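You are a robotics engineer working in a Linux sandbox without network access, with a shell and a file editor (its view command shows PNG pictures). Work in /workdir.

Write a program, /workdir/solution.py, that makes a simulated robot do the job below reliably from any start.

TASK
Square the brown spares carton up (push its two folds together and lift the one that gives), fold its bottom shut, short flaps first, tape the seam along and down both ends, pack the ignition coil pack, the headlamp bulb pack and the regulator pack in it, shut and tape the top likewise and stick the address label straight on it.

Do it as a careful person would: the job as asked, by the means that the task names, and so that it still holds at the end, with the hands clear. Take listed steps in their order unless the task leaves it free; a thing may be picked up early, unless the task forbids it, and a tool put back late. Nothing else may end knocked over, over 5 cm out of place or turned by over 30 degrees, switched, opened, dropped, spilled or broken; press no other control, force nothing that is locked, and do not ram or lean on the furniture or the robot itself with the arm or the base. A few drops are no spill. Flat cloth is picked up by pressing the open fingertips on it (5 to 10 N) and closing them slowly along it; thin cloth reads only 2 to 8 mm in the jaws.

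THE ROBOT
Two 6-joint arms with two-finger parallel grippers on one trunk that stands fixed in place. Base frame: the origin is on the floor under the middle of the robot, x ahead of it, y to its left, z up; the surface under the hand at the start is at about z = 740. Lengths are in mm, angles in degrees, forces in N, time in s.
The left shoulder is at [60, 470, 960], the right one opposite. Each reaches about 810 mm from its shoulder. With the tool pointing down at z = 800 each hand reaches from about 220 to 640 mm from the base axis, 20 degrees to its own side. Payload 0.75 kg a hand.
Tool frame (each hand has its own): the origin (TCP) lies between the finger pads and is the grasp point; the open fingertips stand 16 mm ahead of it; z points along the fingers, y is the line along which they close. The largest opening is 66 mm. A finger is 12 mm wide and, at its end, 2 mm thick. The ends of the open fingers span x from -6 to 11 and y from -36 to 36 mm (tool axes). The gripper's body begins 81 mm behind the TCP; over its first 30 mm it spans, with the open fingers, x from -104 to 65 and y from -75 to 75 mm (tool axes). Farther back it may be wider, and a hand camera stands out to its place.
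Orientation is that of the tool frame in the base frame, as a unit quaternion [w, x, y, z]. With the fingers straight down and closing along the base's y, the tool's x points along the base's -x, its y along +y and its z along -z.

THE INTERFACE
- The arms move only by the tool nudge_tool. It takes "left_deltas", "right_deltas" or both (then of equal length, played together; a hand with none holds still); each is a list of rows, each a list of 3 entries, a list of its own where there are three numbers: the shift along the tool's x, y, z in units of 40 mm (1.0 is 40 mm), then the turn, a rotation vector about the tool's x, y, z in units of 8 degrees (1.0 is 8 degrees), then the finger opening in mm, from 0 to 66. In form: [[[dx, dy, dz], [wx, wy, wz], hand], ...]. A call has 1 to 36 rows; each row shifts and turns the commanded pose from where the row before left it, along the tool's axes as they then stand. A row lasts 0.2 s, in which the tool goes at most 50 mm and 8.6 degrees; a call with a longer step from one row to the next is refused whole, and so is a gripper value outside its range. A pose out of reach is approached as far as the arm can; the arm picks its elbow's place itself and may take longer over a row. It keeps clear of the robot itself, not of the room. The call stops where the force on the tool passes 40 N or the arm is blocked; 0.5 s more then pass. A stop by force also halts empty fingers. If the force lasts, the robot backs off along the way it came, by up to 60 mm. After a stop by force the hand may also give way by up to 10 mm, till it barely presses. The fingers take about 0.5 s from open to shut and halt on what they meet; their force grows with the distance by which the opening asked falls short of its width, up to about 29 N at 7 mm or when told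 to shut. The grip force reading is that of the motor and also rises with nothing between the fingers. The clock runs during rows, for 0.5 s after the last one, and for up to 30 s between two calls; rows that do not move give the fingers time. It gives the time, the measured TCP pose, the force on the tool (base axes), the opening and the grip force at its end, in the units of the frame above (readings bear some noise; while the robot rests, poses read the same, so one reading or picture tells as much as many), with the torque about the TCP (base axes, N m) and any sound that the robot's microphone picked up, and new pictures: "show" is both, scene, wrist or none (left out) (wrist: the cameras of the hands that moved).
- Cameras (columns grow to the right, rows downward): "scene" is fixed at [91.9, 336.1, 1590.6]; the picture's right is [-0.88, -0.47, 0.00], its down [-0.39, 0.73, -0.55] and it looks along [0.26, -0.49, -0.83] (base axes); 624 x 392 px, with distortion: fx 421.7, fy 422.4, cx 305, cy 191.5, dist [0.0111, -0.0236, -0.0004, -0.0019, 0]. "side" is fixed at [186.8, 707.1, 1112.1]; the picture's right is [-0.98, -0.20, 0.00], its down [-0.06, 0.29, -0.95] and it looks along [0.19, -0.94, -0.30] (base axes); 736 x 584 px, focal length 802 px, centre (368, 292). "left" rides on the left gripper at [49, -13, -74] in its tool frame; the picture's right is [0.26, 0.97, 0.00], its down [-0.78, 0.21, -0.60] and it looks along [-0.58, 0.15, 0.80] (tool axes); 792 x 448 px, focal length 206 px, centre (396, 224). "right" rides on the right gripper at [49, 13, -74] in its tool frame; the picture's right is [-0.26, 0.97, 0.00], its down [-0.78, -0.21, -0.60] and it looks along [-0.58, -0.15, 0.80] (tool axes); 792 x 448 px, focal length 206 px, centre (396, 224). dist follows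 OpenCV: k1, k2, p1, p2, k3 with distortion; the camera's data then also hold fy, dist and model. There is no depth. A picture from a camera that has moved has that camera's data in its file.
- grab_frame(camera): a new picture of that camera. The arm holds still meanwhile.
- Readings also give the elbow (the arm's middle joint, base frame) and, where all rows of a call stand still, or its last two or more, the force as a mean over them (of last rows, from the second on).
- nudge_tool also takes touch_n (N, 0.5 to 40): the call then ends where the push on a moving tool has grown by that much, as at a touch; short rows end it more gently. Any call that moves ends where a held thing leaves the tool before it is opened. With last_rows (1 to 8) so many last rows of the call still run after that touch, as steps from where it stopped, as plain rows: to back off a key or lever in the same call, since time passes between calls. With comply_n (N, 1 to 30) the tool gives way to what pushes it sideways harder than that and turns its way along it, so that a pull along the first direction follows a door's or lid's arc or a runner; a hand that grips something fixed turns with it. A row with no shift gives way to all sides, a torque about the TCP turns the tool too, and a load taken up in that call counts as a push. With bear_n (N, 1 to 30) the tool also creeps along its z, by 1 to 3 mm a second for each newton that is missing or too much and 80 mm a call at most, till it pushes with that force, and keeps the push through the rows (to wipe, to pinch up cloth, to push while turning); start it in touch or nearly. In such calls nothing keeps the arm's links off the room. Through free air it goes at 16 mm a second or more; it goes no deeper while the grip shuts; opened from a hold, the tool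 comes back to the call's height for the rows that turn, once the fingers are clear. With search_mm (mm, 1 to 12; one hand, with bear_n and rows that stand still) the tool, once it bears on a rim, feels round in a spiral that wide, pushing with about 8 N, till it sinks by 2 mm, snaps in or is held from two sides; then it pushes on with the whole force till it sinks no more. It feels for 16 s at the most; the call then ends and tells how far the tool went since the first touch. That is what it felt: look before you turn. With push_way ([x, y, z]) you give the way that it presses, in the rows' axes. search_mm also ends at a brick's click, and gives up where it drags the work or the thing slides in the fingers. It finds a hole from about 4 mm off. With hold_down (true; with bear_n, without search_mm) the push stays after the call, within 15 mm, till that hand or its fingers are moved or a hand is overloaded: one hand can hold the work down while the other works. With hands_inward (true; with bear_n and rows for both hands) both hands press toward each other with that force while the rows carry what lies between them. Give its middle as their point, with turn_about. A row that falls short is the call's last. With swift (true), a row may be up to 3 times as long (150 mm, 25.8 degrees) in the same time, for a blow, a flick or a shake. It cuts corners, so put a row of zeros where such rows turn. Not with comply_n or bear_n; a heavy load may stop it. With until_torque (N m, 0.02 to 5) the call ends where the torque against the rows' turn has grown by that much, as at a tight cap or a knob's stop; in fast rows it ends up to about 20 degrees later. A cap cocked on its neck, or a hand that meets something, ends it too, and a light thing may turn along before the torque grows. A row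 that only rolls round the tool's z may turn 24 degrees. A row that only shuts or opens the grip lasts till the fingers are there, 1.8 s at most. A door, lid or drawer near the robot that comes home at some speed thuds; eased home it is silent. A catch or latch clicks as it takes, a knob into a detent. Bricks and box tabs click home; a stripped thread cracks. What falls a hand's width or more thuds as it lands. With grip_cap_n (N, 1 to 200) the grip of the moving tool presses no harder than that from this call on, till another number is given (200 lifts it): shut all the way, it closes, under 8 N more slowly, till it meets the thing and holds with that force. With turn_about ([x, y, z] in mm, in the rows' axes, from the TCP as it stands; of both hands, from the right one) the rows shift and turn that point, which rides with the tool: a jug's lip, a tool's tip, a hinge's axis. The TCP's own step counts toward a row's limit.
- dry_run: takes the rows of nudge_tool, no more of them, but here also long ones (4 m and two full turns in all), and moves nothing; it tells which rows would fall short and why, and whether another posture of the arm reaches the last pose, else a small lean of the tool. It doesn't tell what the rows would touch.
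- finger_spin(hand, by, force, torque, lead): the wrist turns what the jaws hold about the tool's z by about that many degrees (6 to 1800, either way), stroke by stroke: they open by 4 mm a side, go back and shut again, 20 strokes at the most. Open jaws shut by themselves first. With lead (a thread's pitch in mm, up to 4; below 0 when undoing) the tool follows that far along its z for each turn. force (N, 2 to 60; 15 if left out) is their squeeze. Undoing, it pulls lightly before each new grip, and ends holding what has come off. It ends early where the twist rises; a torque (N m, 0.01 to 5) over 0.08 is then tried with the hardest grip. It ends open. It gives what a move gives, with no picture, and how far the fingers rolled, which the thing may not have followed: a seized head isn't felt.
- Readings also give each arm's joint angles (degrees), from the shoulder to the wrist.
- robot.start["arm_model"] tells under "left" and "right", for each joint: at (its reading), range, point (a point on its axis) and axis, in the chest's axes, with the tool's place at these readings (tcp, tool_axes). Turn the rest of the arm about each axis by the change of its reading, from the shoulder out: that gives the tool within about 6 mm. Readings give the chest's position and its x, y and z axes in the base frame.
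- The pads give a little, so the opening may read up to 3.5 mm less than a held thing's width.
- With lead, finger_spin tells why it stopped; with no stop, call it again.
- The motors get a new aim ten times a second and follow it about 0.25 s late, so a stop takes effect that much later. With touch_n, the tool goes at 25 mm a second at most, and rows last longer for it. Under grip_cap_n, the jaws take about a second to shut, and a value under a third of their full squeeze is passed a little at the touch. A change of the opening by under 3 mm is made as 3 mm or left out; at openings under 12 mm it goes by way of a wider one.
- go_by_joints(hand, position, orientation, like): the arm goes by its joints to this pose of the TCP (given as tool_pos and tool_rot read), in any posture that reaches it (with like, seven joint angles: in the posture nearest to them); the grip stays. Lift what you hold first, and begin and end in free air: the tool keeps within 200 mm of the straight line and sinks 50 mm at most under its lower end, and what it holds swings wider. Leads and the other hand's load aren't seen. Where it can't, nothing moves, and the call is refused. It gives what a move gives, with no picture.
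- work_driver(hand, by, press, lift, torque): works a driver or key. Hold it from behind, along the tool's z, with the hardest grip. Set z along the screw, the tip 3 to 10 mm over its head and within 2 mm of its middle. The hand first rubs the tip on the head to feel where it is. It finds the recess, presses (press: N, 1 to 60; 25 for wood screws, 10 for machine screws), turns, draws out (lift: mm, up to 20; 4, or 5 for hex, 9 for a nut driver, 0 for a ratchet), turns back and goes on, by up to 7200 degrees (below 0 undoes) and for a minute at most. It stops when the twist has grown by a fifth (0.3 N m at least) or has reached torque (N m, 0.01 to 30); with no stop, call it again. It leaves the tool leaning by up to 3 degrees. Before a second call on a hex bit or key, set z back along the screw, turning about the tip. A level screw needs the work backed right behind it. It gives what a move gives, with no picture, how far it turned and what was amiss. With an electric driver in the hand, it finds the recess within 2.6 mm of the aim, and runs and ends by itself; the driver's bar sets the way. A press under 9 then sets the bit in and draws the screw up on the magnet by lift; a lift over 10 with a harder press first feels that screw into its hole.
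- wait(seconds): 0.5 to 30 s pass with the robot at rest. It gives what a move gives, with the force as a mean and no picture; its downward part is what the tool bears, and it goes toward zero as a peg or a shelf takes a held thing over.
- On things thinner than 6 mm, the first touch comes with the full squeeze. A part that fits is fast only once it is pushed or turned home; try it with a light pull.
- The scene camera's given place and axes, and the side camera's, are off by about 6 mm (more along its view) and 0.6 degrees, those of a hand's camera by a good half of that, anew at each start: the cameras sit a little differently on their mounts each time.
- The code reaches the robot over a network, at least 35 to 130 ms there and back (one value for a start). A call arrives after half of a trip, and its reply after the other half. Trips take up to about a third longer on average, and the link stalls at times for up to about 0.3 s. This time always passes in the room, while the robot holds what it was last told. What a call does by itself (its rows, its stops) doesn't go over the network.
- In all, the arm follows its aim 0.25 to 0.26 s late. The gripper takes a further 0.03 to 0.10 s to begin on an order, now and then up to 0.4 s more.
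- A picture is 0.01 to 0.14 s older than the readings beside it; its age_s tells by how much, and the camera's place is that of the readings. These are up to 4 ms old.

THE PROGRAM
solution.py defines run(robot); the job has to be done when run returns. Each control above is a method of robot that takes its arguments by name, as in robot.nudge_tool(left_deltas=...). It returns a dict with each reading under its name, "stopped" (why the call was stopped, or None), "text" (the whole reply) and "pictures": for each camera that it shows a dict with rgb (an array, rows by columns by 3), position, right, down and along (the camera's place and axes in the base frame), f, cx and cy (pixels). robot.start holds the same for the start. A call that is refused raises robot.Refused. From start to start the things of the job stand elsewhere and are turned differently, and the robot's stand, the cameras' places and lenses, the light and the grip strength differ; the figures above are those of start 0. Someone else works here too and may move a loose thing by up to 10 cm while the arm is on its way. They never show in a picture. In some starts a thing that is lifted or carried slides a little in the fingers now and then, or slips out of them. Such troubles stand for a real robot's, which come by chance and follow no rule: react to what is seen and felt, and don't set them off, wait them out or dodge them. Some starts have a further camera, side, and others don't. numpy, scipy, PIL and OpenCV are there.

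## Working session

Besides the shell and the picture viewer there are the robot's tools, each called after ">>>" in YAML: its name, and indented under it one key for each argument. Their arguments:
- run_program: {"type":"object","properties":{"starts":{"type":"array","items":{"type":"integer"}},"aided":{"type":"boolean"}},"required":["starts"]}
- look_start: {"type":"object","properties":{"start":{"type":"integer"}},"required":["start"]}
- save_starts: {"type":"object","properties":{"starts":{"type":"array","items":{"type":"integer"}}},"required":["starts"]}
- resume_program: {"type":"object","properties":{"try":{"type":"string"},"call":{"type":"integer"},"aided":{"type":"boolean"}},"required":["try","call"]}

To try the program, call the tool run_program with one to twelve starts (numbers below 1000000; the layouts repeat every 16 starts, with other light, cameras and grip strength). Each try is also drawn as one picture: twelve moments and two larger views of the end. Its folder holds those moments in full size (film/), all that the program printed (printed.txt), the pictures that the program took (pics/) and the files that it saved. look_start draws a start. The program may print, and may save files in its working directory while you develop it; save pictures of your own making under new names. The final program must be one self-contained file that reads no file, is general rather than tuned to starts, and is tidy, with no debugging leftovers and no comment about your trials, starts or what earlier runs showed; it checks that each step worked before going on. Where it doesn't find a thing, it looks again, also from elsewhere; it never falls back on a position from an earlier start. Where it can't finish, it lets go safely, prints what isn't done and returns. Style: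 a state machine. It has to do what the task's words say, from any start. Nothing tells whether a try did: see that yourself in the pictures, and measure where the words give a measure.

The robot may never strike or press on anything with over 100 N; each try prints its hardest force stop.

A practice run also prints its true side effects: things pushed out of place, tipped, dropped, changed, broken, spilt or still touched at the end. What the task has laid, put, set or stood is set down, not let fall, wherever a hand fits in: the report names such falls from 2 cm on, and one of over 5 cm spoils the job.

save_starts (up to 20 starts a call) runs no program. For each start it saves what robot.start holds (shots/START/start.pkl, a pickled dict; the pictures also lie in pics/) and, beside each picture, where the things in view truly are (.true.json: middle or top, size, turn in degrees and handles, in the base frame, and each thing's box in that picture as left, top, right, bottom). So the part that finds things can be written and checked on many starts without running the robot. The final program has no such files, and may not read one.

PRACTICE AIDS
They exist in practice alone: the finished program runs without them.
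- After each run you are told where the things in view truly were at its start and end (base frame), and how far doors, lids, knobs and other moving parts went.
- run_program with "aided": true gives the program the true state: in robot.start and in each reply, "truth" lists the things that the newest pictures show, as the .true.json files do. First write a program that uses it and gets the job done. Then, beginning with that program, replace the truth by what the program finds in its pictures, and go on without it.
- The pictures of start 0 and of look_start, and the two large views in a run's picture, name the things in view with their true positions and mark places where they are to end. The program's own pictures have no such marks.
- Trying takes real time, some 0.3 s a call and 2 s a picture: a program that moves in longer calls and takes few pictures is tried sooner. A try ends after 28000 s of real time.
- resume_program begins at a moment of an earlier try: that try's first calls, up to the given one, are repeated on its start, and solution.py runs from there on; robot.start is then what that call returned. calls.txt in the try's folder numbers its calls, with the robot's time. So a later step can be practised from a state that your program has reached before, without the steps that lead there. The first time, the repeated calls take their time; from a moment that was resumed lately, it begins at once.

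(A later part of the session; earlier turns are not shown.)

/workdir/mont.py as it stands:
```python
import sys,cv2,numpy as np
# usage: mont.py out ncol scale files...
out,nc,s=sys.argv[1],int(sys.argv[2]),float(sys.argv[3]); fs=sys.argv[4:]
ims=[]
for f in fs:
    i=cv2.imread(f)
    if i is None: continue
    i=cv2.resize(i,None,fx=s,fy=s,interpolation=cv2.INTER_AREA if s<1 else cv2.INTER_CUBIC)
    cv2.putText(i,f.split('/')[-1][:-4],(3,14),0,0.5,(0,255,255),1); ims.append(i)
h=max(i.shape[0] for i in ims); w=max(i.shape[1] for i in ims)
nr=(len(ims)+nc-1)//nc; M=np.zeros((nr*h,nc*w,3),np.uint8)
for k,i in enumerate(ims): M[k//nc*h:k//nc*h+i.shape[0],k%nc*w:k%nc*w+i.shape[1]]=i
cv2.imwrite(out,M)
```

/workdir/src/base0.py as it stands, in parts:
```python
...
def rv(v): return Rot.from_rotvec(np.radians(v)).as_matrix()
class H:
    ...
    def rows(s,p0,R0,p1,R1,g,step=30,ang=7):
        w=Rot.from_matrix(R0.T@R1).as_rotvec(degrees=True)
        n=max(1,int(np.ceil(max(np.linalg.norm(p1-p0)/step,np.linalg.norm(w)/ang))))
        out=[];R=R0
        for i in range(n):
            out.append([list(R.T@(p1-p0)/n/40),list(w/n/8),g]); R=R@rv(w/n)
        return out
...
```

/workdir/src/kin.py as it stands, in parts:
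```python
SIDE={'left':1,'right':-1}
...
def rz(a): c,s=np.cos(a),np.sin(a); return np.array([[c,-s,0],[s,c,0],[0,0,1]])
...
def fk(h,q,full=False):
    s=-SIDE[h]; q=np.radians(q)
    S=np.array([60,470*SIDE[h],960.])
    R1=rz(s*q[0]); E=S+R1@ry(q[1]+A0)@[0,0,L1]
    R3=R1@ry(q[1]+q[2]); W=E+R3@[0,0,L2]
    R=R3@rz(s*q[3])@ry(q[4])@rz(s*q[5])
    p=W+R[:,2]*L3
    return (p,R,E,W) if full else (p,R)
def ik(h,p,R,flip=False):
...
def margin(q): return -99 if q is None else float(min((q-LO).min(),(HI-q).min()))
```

```bash
cd /workdir
python3 - <<'E'
exec(open('src/base0.py').read()+open('src/kin.py').read())
import pickle,json,itertools
from scipy.optimize import least_squares
def corners(t):
    s=np.array(t['size'])/2; return np.array([t['centre']+rz(np.radians(t['yaw']))@(s*k) for k in itertools.product((-1,1),repeat=3)])
for s in range(16):
  d=pickle.load(open(f'shots/{s}/start.pkl','rb'))
  for h in ('left','right','scene'):
    c=d['pictures'][h]; H_,W_=c['rgb'].shape[:2]
    T=[t for t in json.load(open(f'shots/{s}/pics/000_{h}.true.json'))['things'] if 'box' in t and len(t.get('size',[]))==3 and 'gun' not in t['name']]
    Rc=np.column_stack([c['right'],c['down'],c['along']]); 
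    def res(x):
        R=rv(x[3:])@Rc; p=c['position']+x[:3]; out=[]
        for t in T:
            P=(corners(t)-p)@R; uv=P[:,:2]/P[:,2:]*c['f']+[c['cx'],c['cy']]
            b=np.r_[uv.min(0),uv.max(0)]; 
            for k in range(4):
                if 1<t['box'][k]<(W_,H_)[k%2]-2: out.append(b[k]-t['box'][k])
        return np.r_[out,x[:3]/50,x[3:]/10]
    o=least_squares(res,np.zeros(6),loss='soft_l1'); 
    e=''
    if h!='scene':
        tp=np.array(d[h+'_tool_pos']); e=c['position']+o.x[:3]+rv(o.x[3:])@(tp-c['position'])-tp
    print(s,h,len(o.fun)-6,o.x,'rms %.1f'%np.sqrt(np.mean(o.fun**2)),'tcp',e)
E
```

```text
0 left 26 [-10.2 106.9 -13.4 -20.1   0.2  -4.2] rms 14.8 tcp [-10.5  77.3 -13.3]
0 right 21 [  2.1 -41.8  -0.    2.3  -1.6   3.3] rms 17.0 tcp [  4.8 -36.    0.9]
0 scene 28 [-83.3 125.1 -64.7  -8.7  -7.4  -3.6] rms 9.7 tcp 
1 left 28 [ 0.7 45.2 21.8 -8.9 -1.1 -0.3] rms 3.5 tcp [ 2.1 33.5 21.5]
1 right 21 [ -9.8 -75.  -71.5  14.7  -1.1  -0.4] rms 16.4 tcp [ -8.3 -55.6 -71.6]
1 scene 28 [ 18.8   0.4 -18.1  -1.3   0.7  -0.6] rms 4.1 tcp 
2 left 28 [  0.7  56.6  -8.4 -10.1   0.4  -2.3] rms 3.0 tcp [ 0.5 41.5 -9.8]
2 right 14 [ 9.4 -6.8 -8.5  0.1  0.8 -2.2] rms 2.1 tcp [ 7.7 -8.5 -9.2]
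2 scene 24 [ 38.2 151.5 -15.1  -8.7   0.8  -4.8] rms 14.6 tcp 
3 left 28 [ 5.9 54.3 10.8 -7.6  1.   0.8] rms 3.1 tcp [ 4.5 45.1  8.6]
3 right 20 [ 75.4 -92.2  49.3   7.4  10.8  -0.7] rms 18.8 tcp [ 60.  -82.1  40.5]
3 scene 28 [-16.3  23.   -4.5  -1.1  -0.9   0.4] rms 10.8 tcp 
4 left 25 [ 16.2 155.8 -42.6 -17.2  -2.4   0.5] rms 15.7 tcp [ 19.3 134.2 -41.4]
4 right 24 [-14.5  -5.6  -9.5   2.   -2.4   0.1] rms 19.7 tcp [-11.3  -2.9  -7.9]
4 scene 28 [-24.7 224.4 -15.5  -8.6  -0.6  -2.1] rms 6.9 tcp 
5 left 28 [-4.  46.9  6.4 -8.4 -1.5  0.5] rms 3.9 tcp [-2.1 36.6  6.5]
5 right 16 [ 17.  -10.6   8.1  -3.2   0.1   3.3] rms 15.8 tcp [ 17.7 -12.    8.8]
5 scene 26 [-25.5  51.    3.6  -3.4  -1.3  -0.1] rms 5.8 tcp 
6 left 27 [ 1.9 59.8 -1.3 -9.1  0.2 -4. ] rms 3.6 tcp [ 2.  44.7 -2.5]
6 right 20 [ 80.4 -15.8 162.2  -9.7  15.3  -5.7] rms 17.3 tcp [ 56.8 -33.  156.2]
6 scene 28 [16.6 54.3  3.4 -3.7  0.7 -1. ] rms 5.3 tcp 
7 left 28 [ 9.8 53.8 10.7 -8.5  3.9 -2.4] rms 7.9 tcp [ 4.9 40.7  6.4]
7 right 16 [-6.1 -1.1 -2.2  0.1  0.1 -2.2] rms 0.5 tcp [-6.8 -2.9 -2.3]
7 scene 26 [-10.9  40.5   9.4  -3.   -1.2   0.8] rms 4.3 tcp 
8 left 28 [ 57.3 130.4  28.6 -21.   13.1  -0.8] rms 11.6 tcp [ 39.3 101.   19.9]
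8 right 15 [-0.1 -8.9  7.   5.4  3.7 -1.7] rms 0.3 tcp [-5.4 -2.9  3. ]
8 scene 28 [10.9 26.6 14.6 -1.6  1.6 -0.6] rms 5.6 tcp 
9 left 20 [-10.2  -0.9   4.4  -0.7   0.9  -2.7] rms 0.8 tcp [-10.9  -4.1   3.5]
9 right 12 [ 32.3 -60.   19.4  10.6  17.4 -14.9] rms 14.2 tcp [  4.2 -53.6   7. ]
9 scene 24 [-5.1 12.1 -1.  -0.2 -0.6  0.3] rms 11.7 tcp 
10 left 24 [ 1.1  1.   6.7 -3.2  1.8  0.2] rms 0.8 tcp [-1.2 -3.1  4.6]
10 right 18 [ 29.1 -91.4  24.7   3.7  14.4  -3.2] rms 24.5 tcp [  7.8 -88.2  14.5]
10 scene 26 [-32.4   8.1  27.5  -0.1  -2.7   0.5] rms 14.9 tcp 
11 left 28 [ 9.2 35.6 23.3 -8.6  3.   0.8] rms 3.3 tcp [ 5.1 24.9 19.5]
11 right 14 [13.6 -4.9 -4.6  3.6  1.8  1.6] rms 1.2 tcp [11.5  1.3 -6.7]
11 scene 28 [ 6.7 37.8 12.5 -1.7  1.2 -0.9] rms 5.6 tcp 
12 left 28 [ 6.4 67.1  3.6 -9.6  0.2 -1.4] rms 17.4 tcp [ 6.4 53.6  2.2]
12 right 20 [ 36.5 -75.9 -52.4  11.    5.4   2. ] rms 16.5 tcp [ 29.2 -59.  -57.6]
12 scene 24 [  2.8  -4.2 -13.7   0.9  -0.3  -0.3] rms 1.0 tcp 
13 left 28 [ 6.  48.   0.2 -7.2  0.  -3.1] rms 6.9 tcp [ 6.5 36.2 -0.9]
13 right 15 [-4.9 -5.2  2.2  1.1 -0.7  3.3] rms 0.4 tcp [-3.3 -1.   2.6]
13 scene 24 [-20.9  54.  -19.6  -4.1  -2.2  -1.6] rms 10.3 tcp 
14 left 28 [ 8.9 52.8  7.2 -7.8  2.7 -2.3] rms 6.2 tcp [ 5.7 40.8  3.9]
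14 right 24 [-3.4 -3.7  7.6  0.9  0.3  2.5] rms 15.3 tcp [-3.3 -0.4  7.2]
14 scene 28 [ 23.3  32.1 -26.2  -2.1   0.7  -0.5] rms 2.7 tcp 
15 left 28 [10.6 49.7 21.8 -8.2  4.7  2.6] rms 7.5 tcp [ 3.9 40.7 16.8]
15 right 24 [-38.   -8.8 -15.3   4.4  -1.5  -1. ] rms 17.6 tcp [-36.3  -3.8 -14.9]
15 scene 28 [-11.1  19.1  -5.5  -1.4  -0.4   1.2] rms 9.7 tcp 
```

```bash
cd /workdir; python3 - <<'E'
exec(open('src/base0.py').read()+open('src/kin.py').read())
import pickle,json,itertools
from scipy.optimize import least_squares
def corners(t):
    s=np.array(t['size'])/2; return np.array([t['centre']+rz(np.radians(t['yaw']))@(s*k) for k in itertools.product((-1,1),repeat=3)])
for s in range(16):
  d=pickle.load(open(f'shots/{s}/start.pkl','rb'))
  for h in ('left','right'):
    c=d['pictures'][h]; H_,W_=c['rgb'].shape[:2]
    T=[t for t in json.load(open(f'shots/{s}/pics/000_{h}.true.json'))['things'] if 'box' in t and len(t.get('size',[]))==3 and ('pack' in t['name'] or 'address' in t['name'] or 'board' in t['name'])]
    Rc=np.column_stack([c['right'],c['down'],c['along']]); 
    def res(x):
        R=rv(x[3:])@Rc; p=c['position']+x[:3]; out=[]
        for t in T:
            P=(corners(t)-p)@R; uv=P[:,:2]/P[:,2:]*c['f']+[c['cx'],c['cy']]
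            b=np.r_[uv.min(0),uv.max(0)]; 
            for k in range(4):
                if 1<t['box'][k]<(W_,H_)[k%2]-2: out.append(b[k]-t['box'][k])
        return np.r_[out,x[:3]/20,x[3:]/6]
    o=least_squares(res,np.zeros(6),loss='cauchy'); 
    tp=np.array(d[h+'_tool_pos']); e=c['position']+o.x[:3]+rv(o.x[3:])@(tp-c['position'])-tp
    print(s,h,len(o.fun)-6,'rot',o.x[3:],'rms %.1f'%np.sqrt(np.mean(o.fun**2)),'tcp',e)
E
```

```text
0 left 18 rot [-0.7  2.4  0.6] rms 1.1 tcp [-4.9  0.8  6. ]
0 right 17 rot [-2.5 -2.4  3.7] rms 19.9 tcp [ 5.  -2.8  7.9]
1 left 20 rot [-1.2 -2.3  1.3] rms 0.7 tcp [-0.9 -7.9  6.6]
1 right 17 rot [-0.  -2.   0.4] rms 16.6 tcp [-6.6  6.6  3.4]
2 left 20 rot [-1.1  0.4  0. ] rms 0.3 tcp [-2.7 -0.8  0.7]
2 right 14 rot [-0.5  0.2 -2.2] rms 2.6 tcp [ 5.1 -6.8 -5.9]
3 left 20 rot [-0.1  0.6  2.1] rms 0.3 tcp [3.8 6.6 2.4]
3 right 16 rot [ 1.4 -0.6 -1.2] rms 41.8 tcp [-0.8  3.5  9.2]
4 left 18 rot [ 7.6 -5.6  1.1] rms 10.9 tcp [ 4.1  2.7 -1.6]
4 right 20 rot [ 1.2 -1.   0.8] rms 9.8 tcp [-0.2 -1.  -1.3]
5 left 20 rot [-0.8 -1.7  2. ] rms 1.2 tcp [ 0.2 -2.5 -4.3]
5 right 12 rot [-3.3 -0.4  1.8] rms 2.7 tcp [ 9.8 -6.2  5.5]
6 left 19 rot [ 0.4  0.8 -1.2] rms 0.3 tcp [ 1.5 -3.3  5.8]
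6 right 16 rot [-4.2 -2.8  0.3] rms 53.3 tcp [10.1 -3.3 -3.5]
7 left 20 rot [-1.3  3.6 -0.3] rms 1.8 tcp [4.4 8.6 1.2]
7 right 16 rot [-0.1  0.2 -2.2] rms 0.5 tcp [-5.7 -2.6 -0.7]
8 left 20 rot [-2.4  3.4  1.6] rms 0.4 tcp [-6.1  8.1  5.9]
8 right 15 rot [ 5.4  3.7 -1.7] rms 0.4 tcp [-5.3 -2.6  3. ]
9 left 20 rot [-1.1  1.2 -2.7] rms 0.9 tcp [-9.6 -2.5  4.5]
9 right 12 rot [ 2.5 -1.5 -5.7] rms 47.4 tcp [-8.1  8.4  6.6]
10 left 20 rot [-3.5  1.7  0.2] rms 0.3 tcp [-1.1 -2.   4.3]
10 right 15 rot [-5.5 -1.8  4.5] rms 43.3 tcp [ 7.9  0.2 10.8]
11 left 20 rot [-1.7  0.6  2.2] rms 0.3 tcp [-2.9 -5.2  7.5]
11 right 14 rot [2.7 0.5 1.1] rms 1.7 tcp [ 2.1  4.9 -1. ]
12 left 20 rot [2.  0.3 0.4] rms 0.8 tcp [6.1 5.7 2.4]
12 right 16 rot [0.5 1.4 1.2] rms 24.2 tcp [ 8.7 -1.5 -3.2]
13 left 20 rot [ 0.1 -0.1 -1.8] rms 0.9 tcp [5.  4.4 0.2]
13 right 15 rot [ 1.  -0.5  3.3] rms 0.4 tcp [-2.  -0.5  2.8]
14 left 20 rot [-0.1  2.2 -0.5] rms 0.9 tcp [3.6 0.7 0.7]
14 right 20 rot [0.5 0.9 2.4] rms 10.0 tcp [-0.9  1.1  9. ]
15 left 20 rot [-0.8  2.7  4.9] rms 0.4 tcp [1.5 5.6 2. ]
15 right 20 rot [2.3 1.3 1.7] rms 8.5 tcp [-10.   -2.4   4.9]
```

```bash
cd /workdir
cat > dev.py <<'E'
exec(open('/workdir/src/base0.py').read()+open('/workdir/src/kin.py').read())
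import json,pickle,glob
def loadpic(f):
    c=json.load(open(f[:-4]+'.json')); c={k:(np.array(v) if isinstance(v,list) else v) for k,v in c.items()}
    c['rgb']=cv2.imread(f)[:,:,::-1].copy(); return c
def proj0(c,P):
    R=np.column_stack([c['right'],c['down'],c['along']]); Q=(P-c['position'])@R
    return Q[...,:2]/Q[...,2:]*c['f']+[c['cx'],c['cy']]
def rect(c,o,u,v,w,h,s=3,grid=20):
    a,b=np.meshgrid(np.arange(w*s)/s,np.arange(h*s)/s)
    uv=proj0(c,np.array(o)+a[...,None]*np.array(u)+b[...,None]*np.array(v)).astype(np.float32)
    im=cv2.remap(c['rgb'][:,:,::-1].copy(),uv[...,0]-.5,uv[...,1]-.5,cv2.INTER_CUBIC)
    if grid:
        for x in range(0,w,grid):
            for y in range(0,h,grid): cv2.circle(im,(int(x*s),int(y*s)),1,(0,255,0),-1)
    return im
E
python3 - <<'E'
from dev import *
a=np.radians(10);u=np.array([np.cos(a),np.sin(a),0]);v=np.array([-np.sin(a),np.cos(a),0])
out=[]
for f,z in (('runs/002_start0/pics/008_right.png',796),('runs/002_start0/pics/007_right.png',796),('runs/002_start0/pics/007_right.png',785)):
    c=loadpic(f)
    out.append(rect(c,np.array([417,-550,z])-180*u+80*v,u,-v,360,160))
cv2.imwrite('v/m.png',np.vstack(out))
E
```

```text
(no output)
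```

View /workdir/v/m.png

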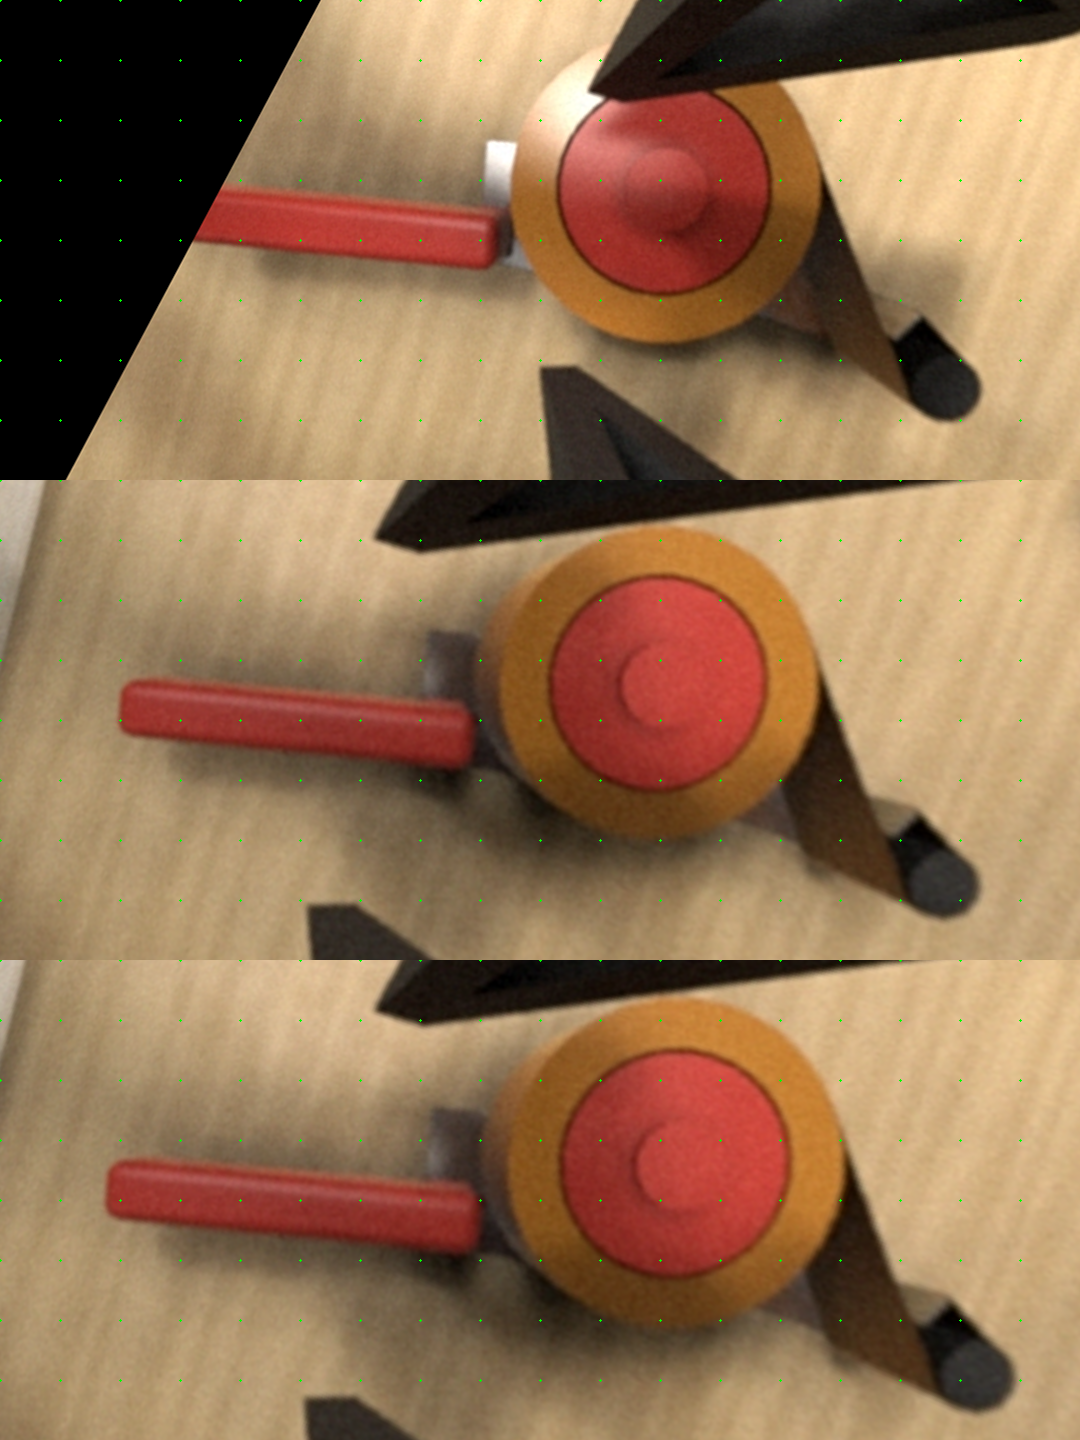

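```bash
cd /workdir
cat > src/head.py <<'E'
import numpy as np, cv2, time, os, pickle
from scipy.spatial.transform import Rotation as Rot
from scipy.optimize import least_squares
np.set_printoptions(precision=1, suppress=True, linewidth=160)
X,Y,Z=np.eye(3)
def q2R(q): return Rot.from_quat([q[1],q[2],q[3],q[0]]).as_matrix()
def R2q(R):
    q=Rot.from_matrix(R).as_quat(); return [q[3],q[0],q[1],q[2]]
def unit(v): v=np.asarray(v,float); return v/np.linalg.norm(v)
def V(*a): return np.array(a,float)
def frame(z,x):
    z=unit(z); x=np.asarray(x,float); x=unit(x-z*(x@z)); return np.column_stack([x,np.cross(z,x),z])
def rv(v): return Rot.from_rotvec(np.radians(v)).as_matrix()
def logR(R): return Rot.from_matrix(R).as_rotvec(degrees=True)
CAMP={'left':np.array([49,-13,-74.]),'right':np.array([49,13,-74.])}
CAMA={'left':np.array([[0.26,0.97,0],[-0.78,0.21,-0.6],[-0.58,0.15,0.8]]).T,'right':np.array([[-0.26,0.97,0],[-0.78,-0.21,-0.6],[-0.58,-0.15,0.8]]).T}
def look(h,campos,target,imgdown,up=25):
    z=unit(np.array(target,float)-campos); d=np.array(imgdown,float); d=unit(d-z*(d@z)); x=np.cross(d,z)
    a=np.radians(up); z2=z*np.cos(a)+d*np.sin(a); d2=np.cross(z2,x)
    U,_,W=np.linalg.svd(CAMA[h]); R=np.column_stack([x,d2,z2])@(U@W).T
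    return np.array(campos,float)-R@CAMP[h],R
E
cat > src/arms0.py <<'E'
class Arms:
    def __init__(s,robot):
        s.robot=robot; s.now=robot.start; s.verbose=True
        s.cmd={h:s.pose(h) for h in SIDE}
        s.gap={h:66 if s.now[h+'_finger_gap']>60 else (0 if s.now[h+'_grasp_force']>3 or s.now[h+'_finger_gap']<3 else s.now[h+'_finger_gap']) for h in SIDE}
    def pose(s,h): return np.array(s.now[h+'_tool_pos']),q2R(s.now[h+'_tool_rot'])
    def joints(s,h): return np.delete(s.now[h+'_joint angles'],2)
    def force(s,h): return np.array(s.now[h+'_force'])
    def play(s,paths,**k):
        n=max(len(v) for v in paths.values())
        paths={h:v+[v[-1]]*(n-len(v)) for h,v in paths.items()}
        for h,v in paths.items():
            m=[margin(ik(h,w[0],w[1])) for w in v]
            if min(m)<0: print('!! reach',h,np.argmin(m),len(m),v[np.argmin(m)][0],ik(h,*v[np.argmin(m)][:2]))
        for i in range(0,n,36):
            a={}
            for h,v in paths.items():
                p,R=s.cmd[h]; rows=[]
                for w in v[i:i+36]:
                    if len(w)>2: s.gap[h]=w[2]
                    rows.append([(R.T@(w[0]-p)/40).tolist(),(logR(R.T@w[1])/8).tolist(),float(s.gap[h])]); p,R=w[:2]
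                a[h+'_deltas']=rows; s.cmd[h]=(p,R)
            s.now=s.robot.nudge_tool(**a,**k)
            if s.now['stopped']: break
        if s.verbose:
            for h in paths:
                p,R=s.pose(h); print(f"{s.now['t']:.1f}",h[0],p,'err',p-s.cmd[h][0],logR(R@s.cmd[h][1].T),'F',s.force(h),'g',s.now[h+'_finger_gap'],s.now[h+'_grasp_force'],(s.now['stopped'] or '')[:110])
            for l in s.now['text'].split('\n'):
                if 'sound' in l or 'heard' in l or 'short' in l: print('   >>',l[:200])
        if s.now['stopped']:
            for h in paths: s.cmd[h]=s.pose(h)
        return not s.now['stopped']
    def line(s,h,pts,step=30,ang=6,start=None):
        p0,R0=start or s.cmd[h]; out=[]
        for w in pts:
            p1=np.array(w[0],float) if w[0] is not None else p0; R1=w[1] if len(w)>1 and w[1] is not None else R0
            r=logR(R0.T@R1); n=max(1,int(np.ceil(max(np.linalg.norm(p1-p0)/step,np.linalg.norm(r)/ang))))
            out+=[(p0+(p1-p0)*i/n,R0@rv(r*i/n))+tuple(w[2:]) for i in range(1,n+1)]; p0,R0=p1,R1
        return out
    def move(s,h,p,R=None,g=None,step=30,ang=6,**k):
        return s.play({h:s.line(h,[(p,R) if g is None else (p,R,g)],step,ang)},**k)
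    def path(s,h,pts,step=30,ang=6,**k): return s.play({h:s.line(h,pts,step,ang)},**k)
    def both(s,l,r,step=30,ang=6,**k): return s.play({'left':s.line('left',l,step,ang),'right':s.line('right',r,step,ang)},**k)
    def arc(s,h,p,R,step=35,ang=7):
        q0=ik(h,*s.cmd[h]); q1=ik(h,p,R); assert q1 is not None,(p,R)
        n=2
        while True:
            w=[fk(h,q0+(q1-q0)*i/n) for i in range(n+1)]
            if max(np.linalg.norm(a[0]-b[0]) for a,b in zip(w,w[1:]))<step and max(np.linalg.norm(logR(a[1].T@b[1])) for a,b in zip(w,w[1:]))<ang: return w[1:]
            n+=1+n//8
    def swing(s,h,p,R,**k): return s.play({h:s.arc(h,p,R,**k)})
    def grip(s,h,g,n=3,**k): return s.play({h:[s.cmd[h]+(g,)]*n},**k)
    def by(s,h,d,**k): return s.move(h,s.cmd[h][0]+d,**k)
    def pic(s,cam,name=None):
        r=s.robot.grab_frame(camera=cam); c=r['pictures'][cam]
        if name: cv2.imwrite(name+'.png',c['rgb'][:,:,::-1])
        s.truth={t['name'].replace('brown spares ',''):t for t in r.get('truth',[])}
        return c
    def tell(s,*keys):
        o=[]
        for n,t in s.truth.items():
            if any(k in n for k in keys):
                n=n.replace('carton ','').replace('bottom','B').replace('top','T').replace(' flap','')
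                o.append(f"{n}:{t['now']:.0f}" if 'now' in t else f"{n}:{t.get('centre',t.get('top'))} yaw {t.get('yaw')} tilt {t.get('tilt')} {t.get('size')}")
        print('   TRUTH','; '.join(sorted(o)))
E
cat > b.sh <<'E'
#!/bin/bash
cd /workdir; cat src/head.py src/kin.py src/arms0.py "$@" > solution.py; python3 -m py_compile solution.py
E
chmod +x b.sh; sed -i "s#open('/workdir/src/base0.py').read()#open('/workdir/src/head.py').read()#" dev.py
cat > exp/e1.py <<'E'
def run(robot):
    A=Arms(robot); h='right'
    a=V(np.cos(.1),np.sin(.1),0)
    P=V(333,-572,772)+a*42
    R=frame(-Z,-a)
    A.swing(h,P+[0,0,120],R); A.move(h,P+[0,0,40]); A.pic('right','a0')
    A.move(h,P,step=10); A.pic('right','a1')
    A.grip(h,0,5); A.pic('right','a2'); A.tell('gun')
    A.by(h,[0,0,80],step=8); A.pic('right','a3'); A.tell('gun'); A.pic('side','s3'); print(A.now['right_wrist_torque'])
    A.now=robot.wait(seconds=3); print(A.now['right_wrist_torque'],A.force(h)); A.pic('right','a4'); A.tell('gun')
E
./b.sh exp/e1.py
```

```text
(no output)
```

>>> run_program:
  starts: [0]
  aided: true

```text
start 0: the program ran to its end; ended at 15 s after 12 calls; force stops 0; side effects: pk gun is still touched; picture: runs/005_start0/film.png
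truly, at the start (base frame, mm): brown spares carton middle [387.0, -150.0, 742.0], turned -90.0 degrees; ignition coil pack middle [332.0, 198.0, 770.0], turned -90.0 degrees; brown spares carton inside top [342.0, -150.0, 818.0], turned -90.0 degrees; headlamp bulb pack middle [287.0, 90.0, 771.0], turned -90.0 degrees; regulator pack middle [377.0, 90.0, 767.0], turned -90.0 degrees; address label middle [506.0, 120.0, 815.0], turned -90.0 degrees; small goods board middle [332.0, 130.0, 744.0], turned -90.0 degrees; label feeder middle [532.0, 120.0, 777.0], turned -90.0 degrees; brown spares carton left bottom flap middle [302.0, -115.0, 748.0], turned to 0.0 degrees (shut 90.0, open 0.0); brown spares carton front bottom flap middle [298.0, -150.0, 742.0], turned to 0.0 degrees (shut 90.0, open 0.0); brown spares carton left wall middle [387.0, -115.0, 748.0], turned to 2.0 degrees (shut 90.0, open 0.0); brown spares carton left top flap middle [472.0, -115.0, 748.0], turned to 0.0 degrees (shut 90.0, open 0.0); brown spares carton back bottom flap middle [298.0, -300.0, 751.0], turned to 0.0 degrees (shut 90.0, open 0.0); brown spares carton back wall middle [387.0, -300.0, 751.0], turned to 178.0 degrees (shut 90.0, open 0.0); brown spares carton front top flap middle [476.0, -150.0, 742.0], turned to 0.0 degrees (shut 90.0, open 0.0); brown spares carton back top flap middle [476.0, -300.0, 751.0], turned to 0.0 degrees (shut 90.0, open 0.0)
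truly, at the end (base frame, mm): brown spares carton middle [387.0, -150.0, 742.0], turned -90.0 degrees; ignition coil pack middle [332.0, 198.0, 770.0], turned -90.0 degrees; brown spares carton inside top [342.0, -150.0, 818.0], turned -90.0 degrees; headlamp bulb pack middle [287.0, 90.0, 771.0], turned -90.0 degrees; regulator pack middle [377.0, 90.0, 767.0], turned -90.0 degrees; address label middle [506.0, 120.0, 815.0], turned -90.0 degrees; red tape gun middle [403.0, -536.0, 819.0], turned 12.0 degrees; brown spares carton right wall middle [387.0, -335.0, 744.0], turned to 2.0 degrees (shut 90.0, open 0.0); small goods board middle [332.0, 130.0, 744.0], turned -90.0 degrees; brown spares carton right bottom flap middle [302.0, -335.0, 744.0], turned to -0.0 degrees (shut 90.0, open 0.0); label feeder middle [532.0, 120.0, 777.0], turned -90.0 degrees; brown spares carton back wall middle [387.0, -300.0, 751.0], turned to 178.0 degrees (shut 90.0, open 0.0); brown spares carton back bottom flap middle [298.0, -300.0, 751.0], turned to 0.0 degrees (shut 90.0, open 0.0); brown spares carton back top flap middle [476.0, -300.0, 751.0], turned to 0.0 degrees (shut 90.0, open 0.0); brown spares carton left wall middle [387.0, -115.0, 748.0], turned to 2.0 degrees (shut 90.0, open 0.0); brown spares carton left bottom flap middle [302.0, -115.0, 748.0], turned to 0.0 degrees (shut 90.0, open 0.0)
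truly, parts that move: brown spares carton left bottom flap turns from 90 (shut) to 0 (open) degrees: 0 at the start, 0 to 0 on the way, 0 at the end; brown spares carton front bottom flap turns from 90 (shut) to 0 (open) degrees: 0 at the start, 0 to 0 on the way, 0 at the end; brown spares carton left wall turns from 90 (shut) to 0 (open) degrees: 2 at the start, 2 to 2 on the way, 2 at the end; brown spares carton left top flap turns from 90 (shut) to 0 (open) degrees: 0 at the start, 0 to 0 on the way, 0 at the end; brown spares carton back bottom flap turns from 90 (shut) to 0 (open) degrees: 0 at the start, 0 to 0 on the way, 0 at the end; brown spares carton back wall turns from 90 (shut) to 0 (open) degrees: 178 at the start, 178 to 178 on the way, 178 at the end; brown spares carton front top flap turns from 90 (shut) to 0 (open) degrees: 0 at the start, 0 to 0 on the way, 0 at the end; brown spares carton back top flap turns from 90 (shut) to 0 (open) degrees: 0 at the start, 0 to 0 on the way, 0 at the end
3.8 r [ 373.5 -561.4  884.9] err [-1.3  6.4 -7.1] [ 1.2  0.6 -0.3] F [ 8.5 -1.9 -2.2] g 66.0 0.0 
5.0 r [ 376.5 -562.4  811.4] err [ 1.7  5.4 -0.6] [ 0.8 -0.3  0. ] F [1.2 0.8 4.5] g 66.0 0.0 
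6.4 r [ 376.9 -562.2  772.8] err [2.1 5.6 0.8] [ 0.8 -0.3 -0.2] F [1.1 0.  3.9] g 66.0 0.0 
8.5 r [ 377.1 -561.8  771.9] err [ 2.3  6.  -0.1] [ 1.4 -0.5 -0.2] F [1.7 0.8 3.7] g 22.0 29.2 
   TRUTH red tape gun:[414.0, -536.0, 769.0] yaw 10.0 tilt 0 [307.0, 125.0, 58.0]
11.1 r [ 368.  -560.8  838.7] err [ -6.8   7.  -13.3] [1.8 2.  0.1] F [  0.7  -0.6 -11. ] g 21.8 28.5 
   TRUTH red tape gun:[403.0, -536.0, 818.0] yaw 12.0 tilt 21 [307.0, 125.0, 58.0]
[-0.12, 0.14, 0.03]
[-0.08, 0.11, 0.09] [  0.8   0.3 -10.2]
   TRUTH red tape gun:[403.0, -536.0, 819.0] yaw 12.0 tilt 21 [307.0, 125.0, 58.0]
```

```bash
cd /workdir/runs/005_start0; python3 ../../mont.py ../../v/m.png 2 1 a1.png a2.png a3.png s3.png
```

```text
(no output)
```

View /workdir/v/m.png

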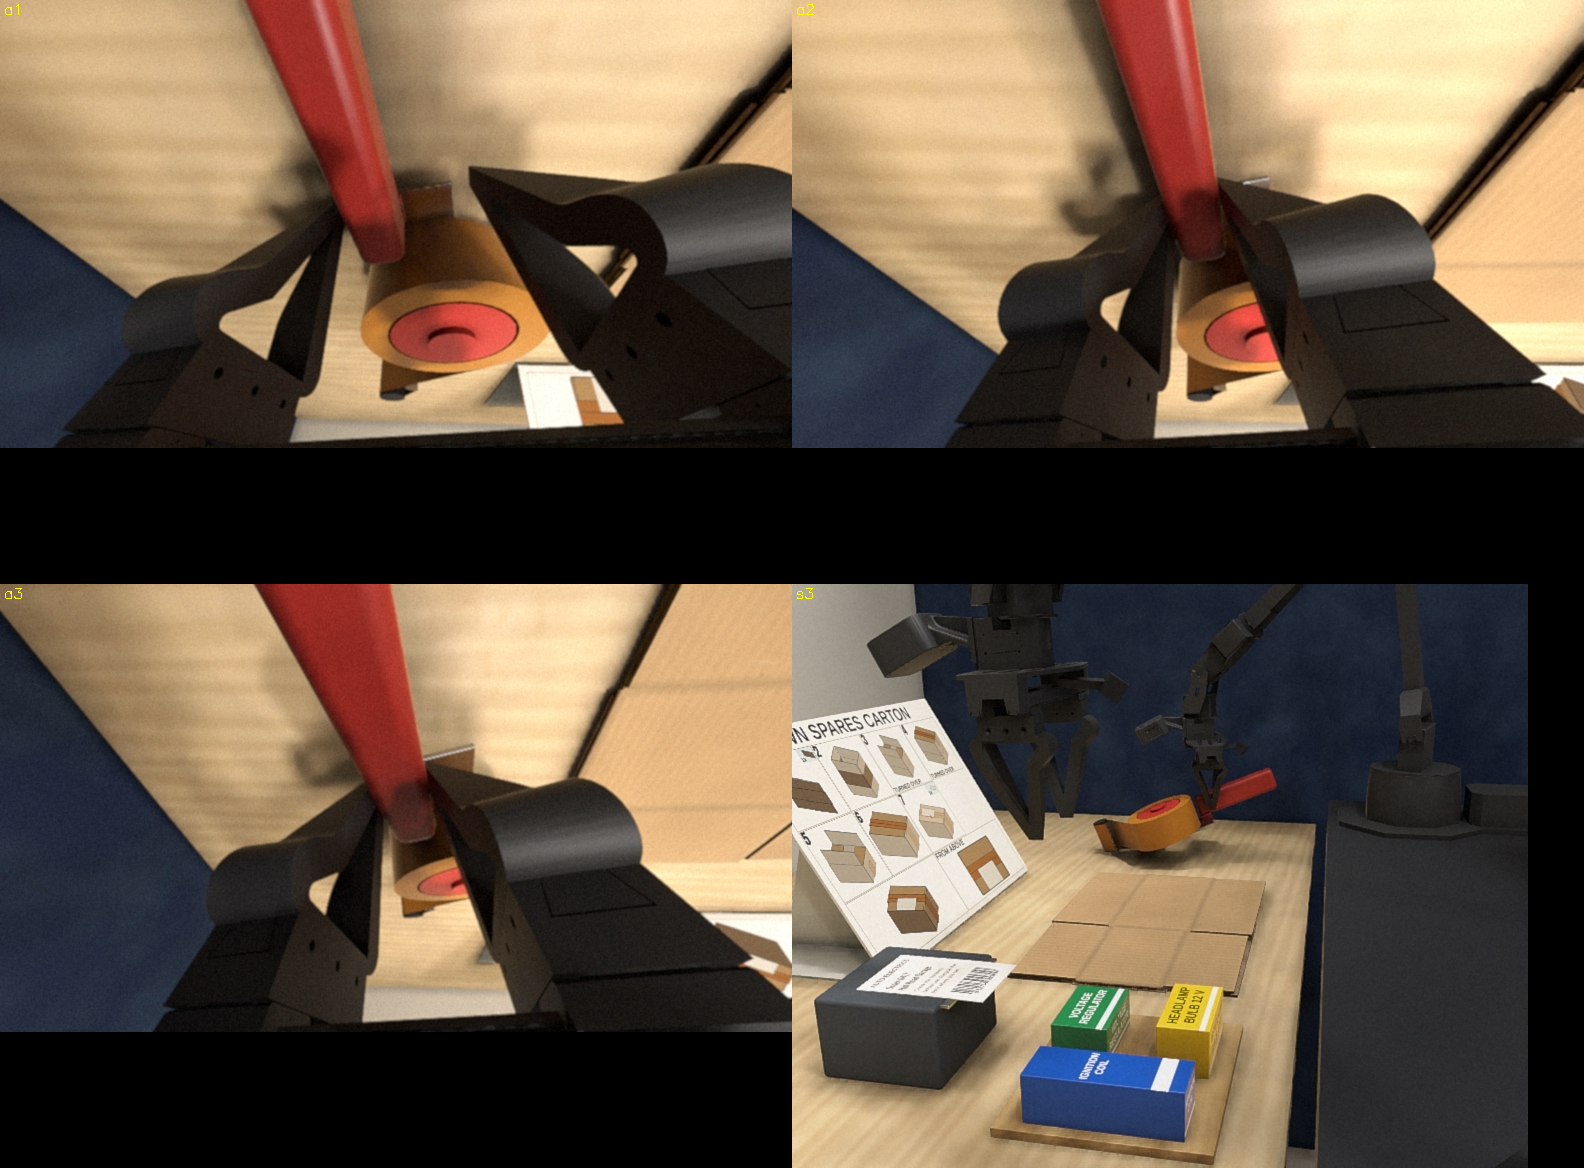

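```bash
cd /workdir; cat > exp/e1.py <<'E'
def run(robot):
    A=Arms(robot); h='right'; A.verbose=False
    a=V(np.cos(.1),np.sin(.1),0)
    A.swing(h,V(380,-560,900),frame(-Z,-a))
    for k,(phi,s,z) in enumerate([(0,48,762),(30,45,763),(45,25,763),(55,10,763)]):
        A.pic('right'); t=A.truth['red tape gun']; 
        y=np.radians(t['yaw']); a=V(np.cos(y),np.sin(y),0)
        P=np.array(t['handles'][0])+a*s; P[2]=z
        y=np.radians(t['yaw']-4.3); a=V(np.cos(y),np.sin(y),0)
        f=np.radians(phi); R=frame(a*np.sin(f)-Z*np.cos(f),-a)
        A.swing(h,P+[0,0,90],R); A.move(h,P+[0,0,30],g=45); A.move(h,P,step=8)
        A.move(h,A.cmd[h][0]+P-A.pose(h)[0])
        A.grip(h,0,5); print(phi,A.pose(h)[0],A.now['right_finger_gap'],A.now['right_grasp_force'],A.now['stopped'],A.joints(h))
        A.by(h,[0,0,100],step=8); A.pic('right',f'a{k}'); A.tell('gun'); A.pic('side',f's{k}'); print(A.force(h),A.now['right_wrist_torque'])
        A.by(h,[0,0,-100],step=8); A.grip(h,45); A.by(h,[0,0,100])
    A.swing(h,V(400,-50,1000),frame(V(0.3,1,-0.3),-Z)); A.grip(h,20)
    p,R=look('left',V(260,-20,1010),V(400,-80,1010),Z,up=15)
    A.swing('left',p+[-40,100,0],R); A.move('left',p+[-10,30,0]); A.pic('left','f1')
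    A.move(h,None,frame(V(0.3,1,-0.3),X)); A.pic('left','f2'); A.pic('side','f3')
E
./b.sh exp/e1.py
```

```text
(no output)
```

>>> run_program:
  starts: [0]
  aided: true

```text
start 0: the program ran to its end; ended at 80 s after 57 calls; force stops 4, the hardest at 51 N; side effects: none; picture: runs/006_start0/film.png
truly, at the start (base frame, mm): brown spares carton middle [387.0, -150.0, 742.0], turned -90.0 degrees; ignition coil pack middle [332.0, 198.0, 770.0], turned -90.0 degrees; brown spares carton inside top [342.0, -150.0, 818.0], turned -90.0 degrees; headlamp bulb pack middle [287.0, 90.0, 771.0], turned -90.0 degrees; regulator pack middle [377.0, 90.0, 767.0], turned -90.0 degrees; address label middle [506.0, 120.0, 815.0], turned -90.0 degrees; small goods board middle [332.0, 130.0, 744.0], turned -90.0 degrees; label feeder middle [532.0, 120.0, 777.0], turned -90.0 degrees; brown spares carton left bottom flap middle [302.0, -115.0, 748.0], turned to 0.0 degrees (shut 90.0, open 0.0); brown spares carton front bottom flap middle [298.0, -150.0, 742.0], turned to 0.0 degrees (shut 90.0, open 0.0); brown spares carton left wall middle [387.0, -115.0, 748.0], turned to 2.0 degrees (shut 90.0, open 0.0); brown spares carton left top flap middle [472.0, -115.0, 748.0], turned to 0.0 degrees (shut 90.0, open 0.0); brown spares carton back bottom flap middle [298.0, -300.0, 751.0], turned to 0.0 degrees (shut 90.0, open 0.0); brown spares carton back wall middle [387.0, -300.0, 751.0], turned to 178.0 degrees (shut 90.0, open 0.0); brown spares carton front top flap middle [476.0, -150.0, 742.0], turned to 0.0 degrees (shut 90.0, open 0.0); brown spares carton back top flap middle [476.0, -300.0, 751.0], turned to 0.0 degrees (shut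 90.0, open 0.0)
truly, at the end (base frame, mm): brown spares carton middle [387.0, -150.0, 742.0], turned -90.0 degrees; ignition coil pack middle [332.0, 198.0, 770.0], turned -90.0 degrees; brown spares carton inside top [342.0, -150.0, 818.0], turned -90.0 degrees; headlamp bulb pack middle [287.0, 90.0, 771.0], turned -90.0 degrees; regulator pack middle [377.0, 90.0, 767.0], turned -90.0 degrees; address label middle [506.0, 120.0, 815.0], turned -90.0 degrees; brown spares carton left wall middle [387.0, -115.0, 748.0], turned to 2.0 degrees (shut 90.0, open 0.0); brown spares carton left bottom flap middle [302.0, -115.0, 748.0], turned to 0.0 degrees (shut 90.0, open 0.0); brown spares carton left top flap middle [472.0, -115.0, 748.0], turned to 0.0 degrees (shut 90.0, open 0.0); brown spares carton front bottom flap middle [298.0, -150.0, 742.0], turned to 0.0 degrees (shut 90.0, open 0.0); brown spares carton front top flap middle [476.0, -150.0, 742.0], turned to 0.0 degrees (shut 90.0, open 0.0); small goods board middle [332.0, 130.0, 744.0], turned -90.0 degrees; label feeder middle [532.0, 120.0, 777.0], turned -90.0 degrees; brown spares carton back wall middle [387.0, -300.0, 751.0], turned to 178.0 degrees (shut 90.0, open 0.0); brown spares carton back bottom flap middle [298.0, -300.0, 751.0], turned to 0.0 degrees (shut 90.0, open 0.0); brown spares carton back top flap middle [476.0, -300.0, 751.0], turned to 0.0 degrees (shut 90.0, open 0.0)
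truly, parts that move: brown spares carton left bottom flap turns from 90 (shut) to 0 (open) degrees: 0 at the start, 0 to 0 on the way, 0 at the end; brown spares carton front bottom flap turns from 90 (shut) to 0 (open) degrees: 0 at the start, 0 to 0 on the way, 0 at the end; brown spares carton left wall turns from 90 (shut) to 0 (open) degrees: 2 at the start, 2 to 2 on the way, 2 at the end; brown spares carton left top flap turns from 90 (shut) to 0 (open) degrees: 0 at the start, 0 to 0 on the way, 0 at the end; brown spares carton back bottom flap turns from 90 (shut) to 0 (open) degrees: 0 at the start, 0 to 0 on the way, 0 at the end; brown spares carton back wall turns from 90 (shut) to 0 (open) degrees: 178 at the start, 178 to 178 on the way, 178 at the end; brown spares carton front top flap turns from 90 (shut) to 0 (open) degrees: 0 at the start, 0 to 0 on the way, 0 at the end; brown spares carton back top flap turns from 90 (shut) to 0 (open) degrees: 0 at the start, 0 to 0 on the way, 0 at the end
0 [ 375.  -574.4  761.5] 22.4 29.3 None [-19.1  22.6 124.9   2.2  32.5 -26.5]
   TRUTH red tape gun:[401.0, -549.0, 816.0] yaw 12.0 tilt 20 [307.0, 125.0, 58.0]
[  1.2  -0.9 -10.9] [-0.1, 0.11, 0.11]
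30 [ 403.3 -583.5  807. ] 0.0 23.0 None [ -30.    14.2  142.6  116.1   24.1 -154.8]
   TRUTH red tape gun:[444.0, -553.0, 769.0] yaw 14.0 tilt 0 [307.0, 125.0, 58.0]
[ 0.8  0.6 -6. ] [-0.1, -0.04, 0.01]
!! reach right 1 2 [ 382.3 -585.   763. ] [-38.2  29.2 147.  131.7  46.7 179.9]
45 [ 401.4 -596.4  801.9] 0.0 22.0 None [ -38.4   22.5  145.5  127.5   45.4 -174.8]
   TRUTH red tape gun:[464.0, -552.0, 769.0] yaw 18.0 tilt 0 [307.0, 125.0, 58.0]
[ 0.1  0.4 -7.1] [-0.02, -0.08, 0.1]
55 [ 399.6 -614.3  762.5] 21.6 29.0 None [ -47.2   34.7  134.6  104.6   51.3 -166.9]
   TRUTH red tape gun:[453.0, -546.0, 846.0] yaw 26.0 tilt 6 [307.0, 125.0, 58.0]
[  3.4  -5.9 -12.5] [-0.21, 0.16, 0.02]
!! reach right 7 16 [ 400.  -50. 1000.] [  39.7   14.   113.2  116.3   36.5 -179.4]
```

```bash
cd /workdir/runs/006_start0; python3 ../../mont.py ../../v/m.png 2 1 a2.png s2.png f1.png f2.png
```

```text
(no output)
```

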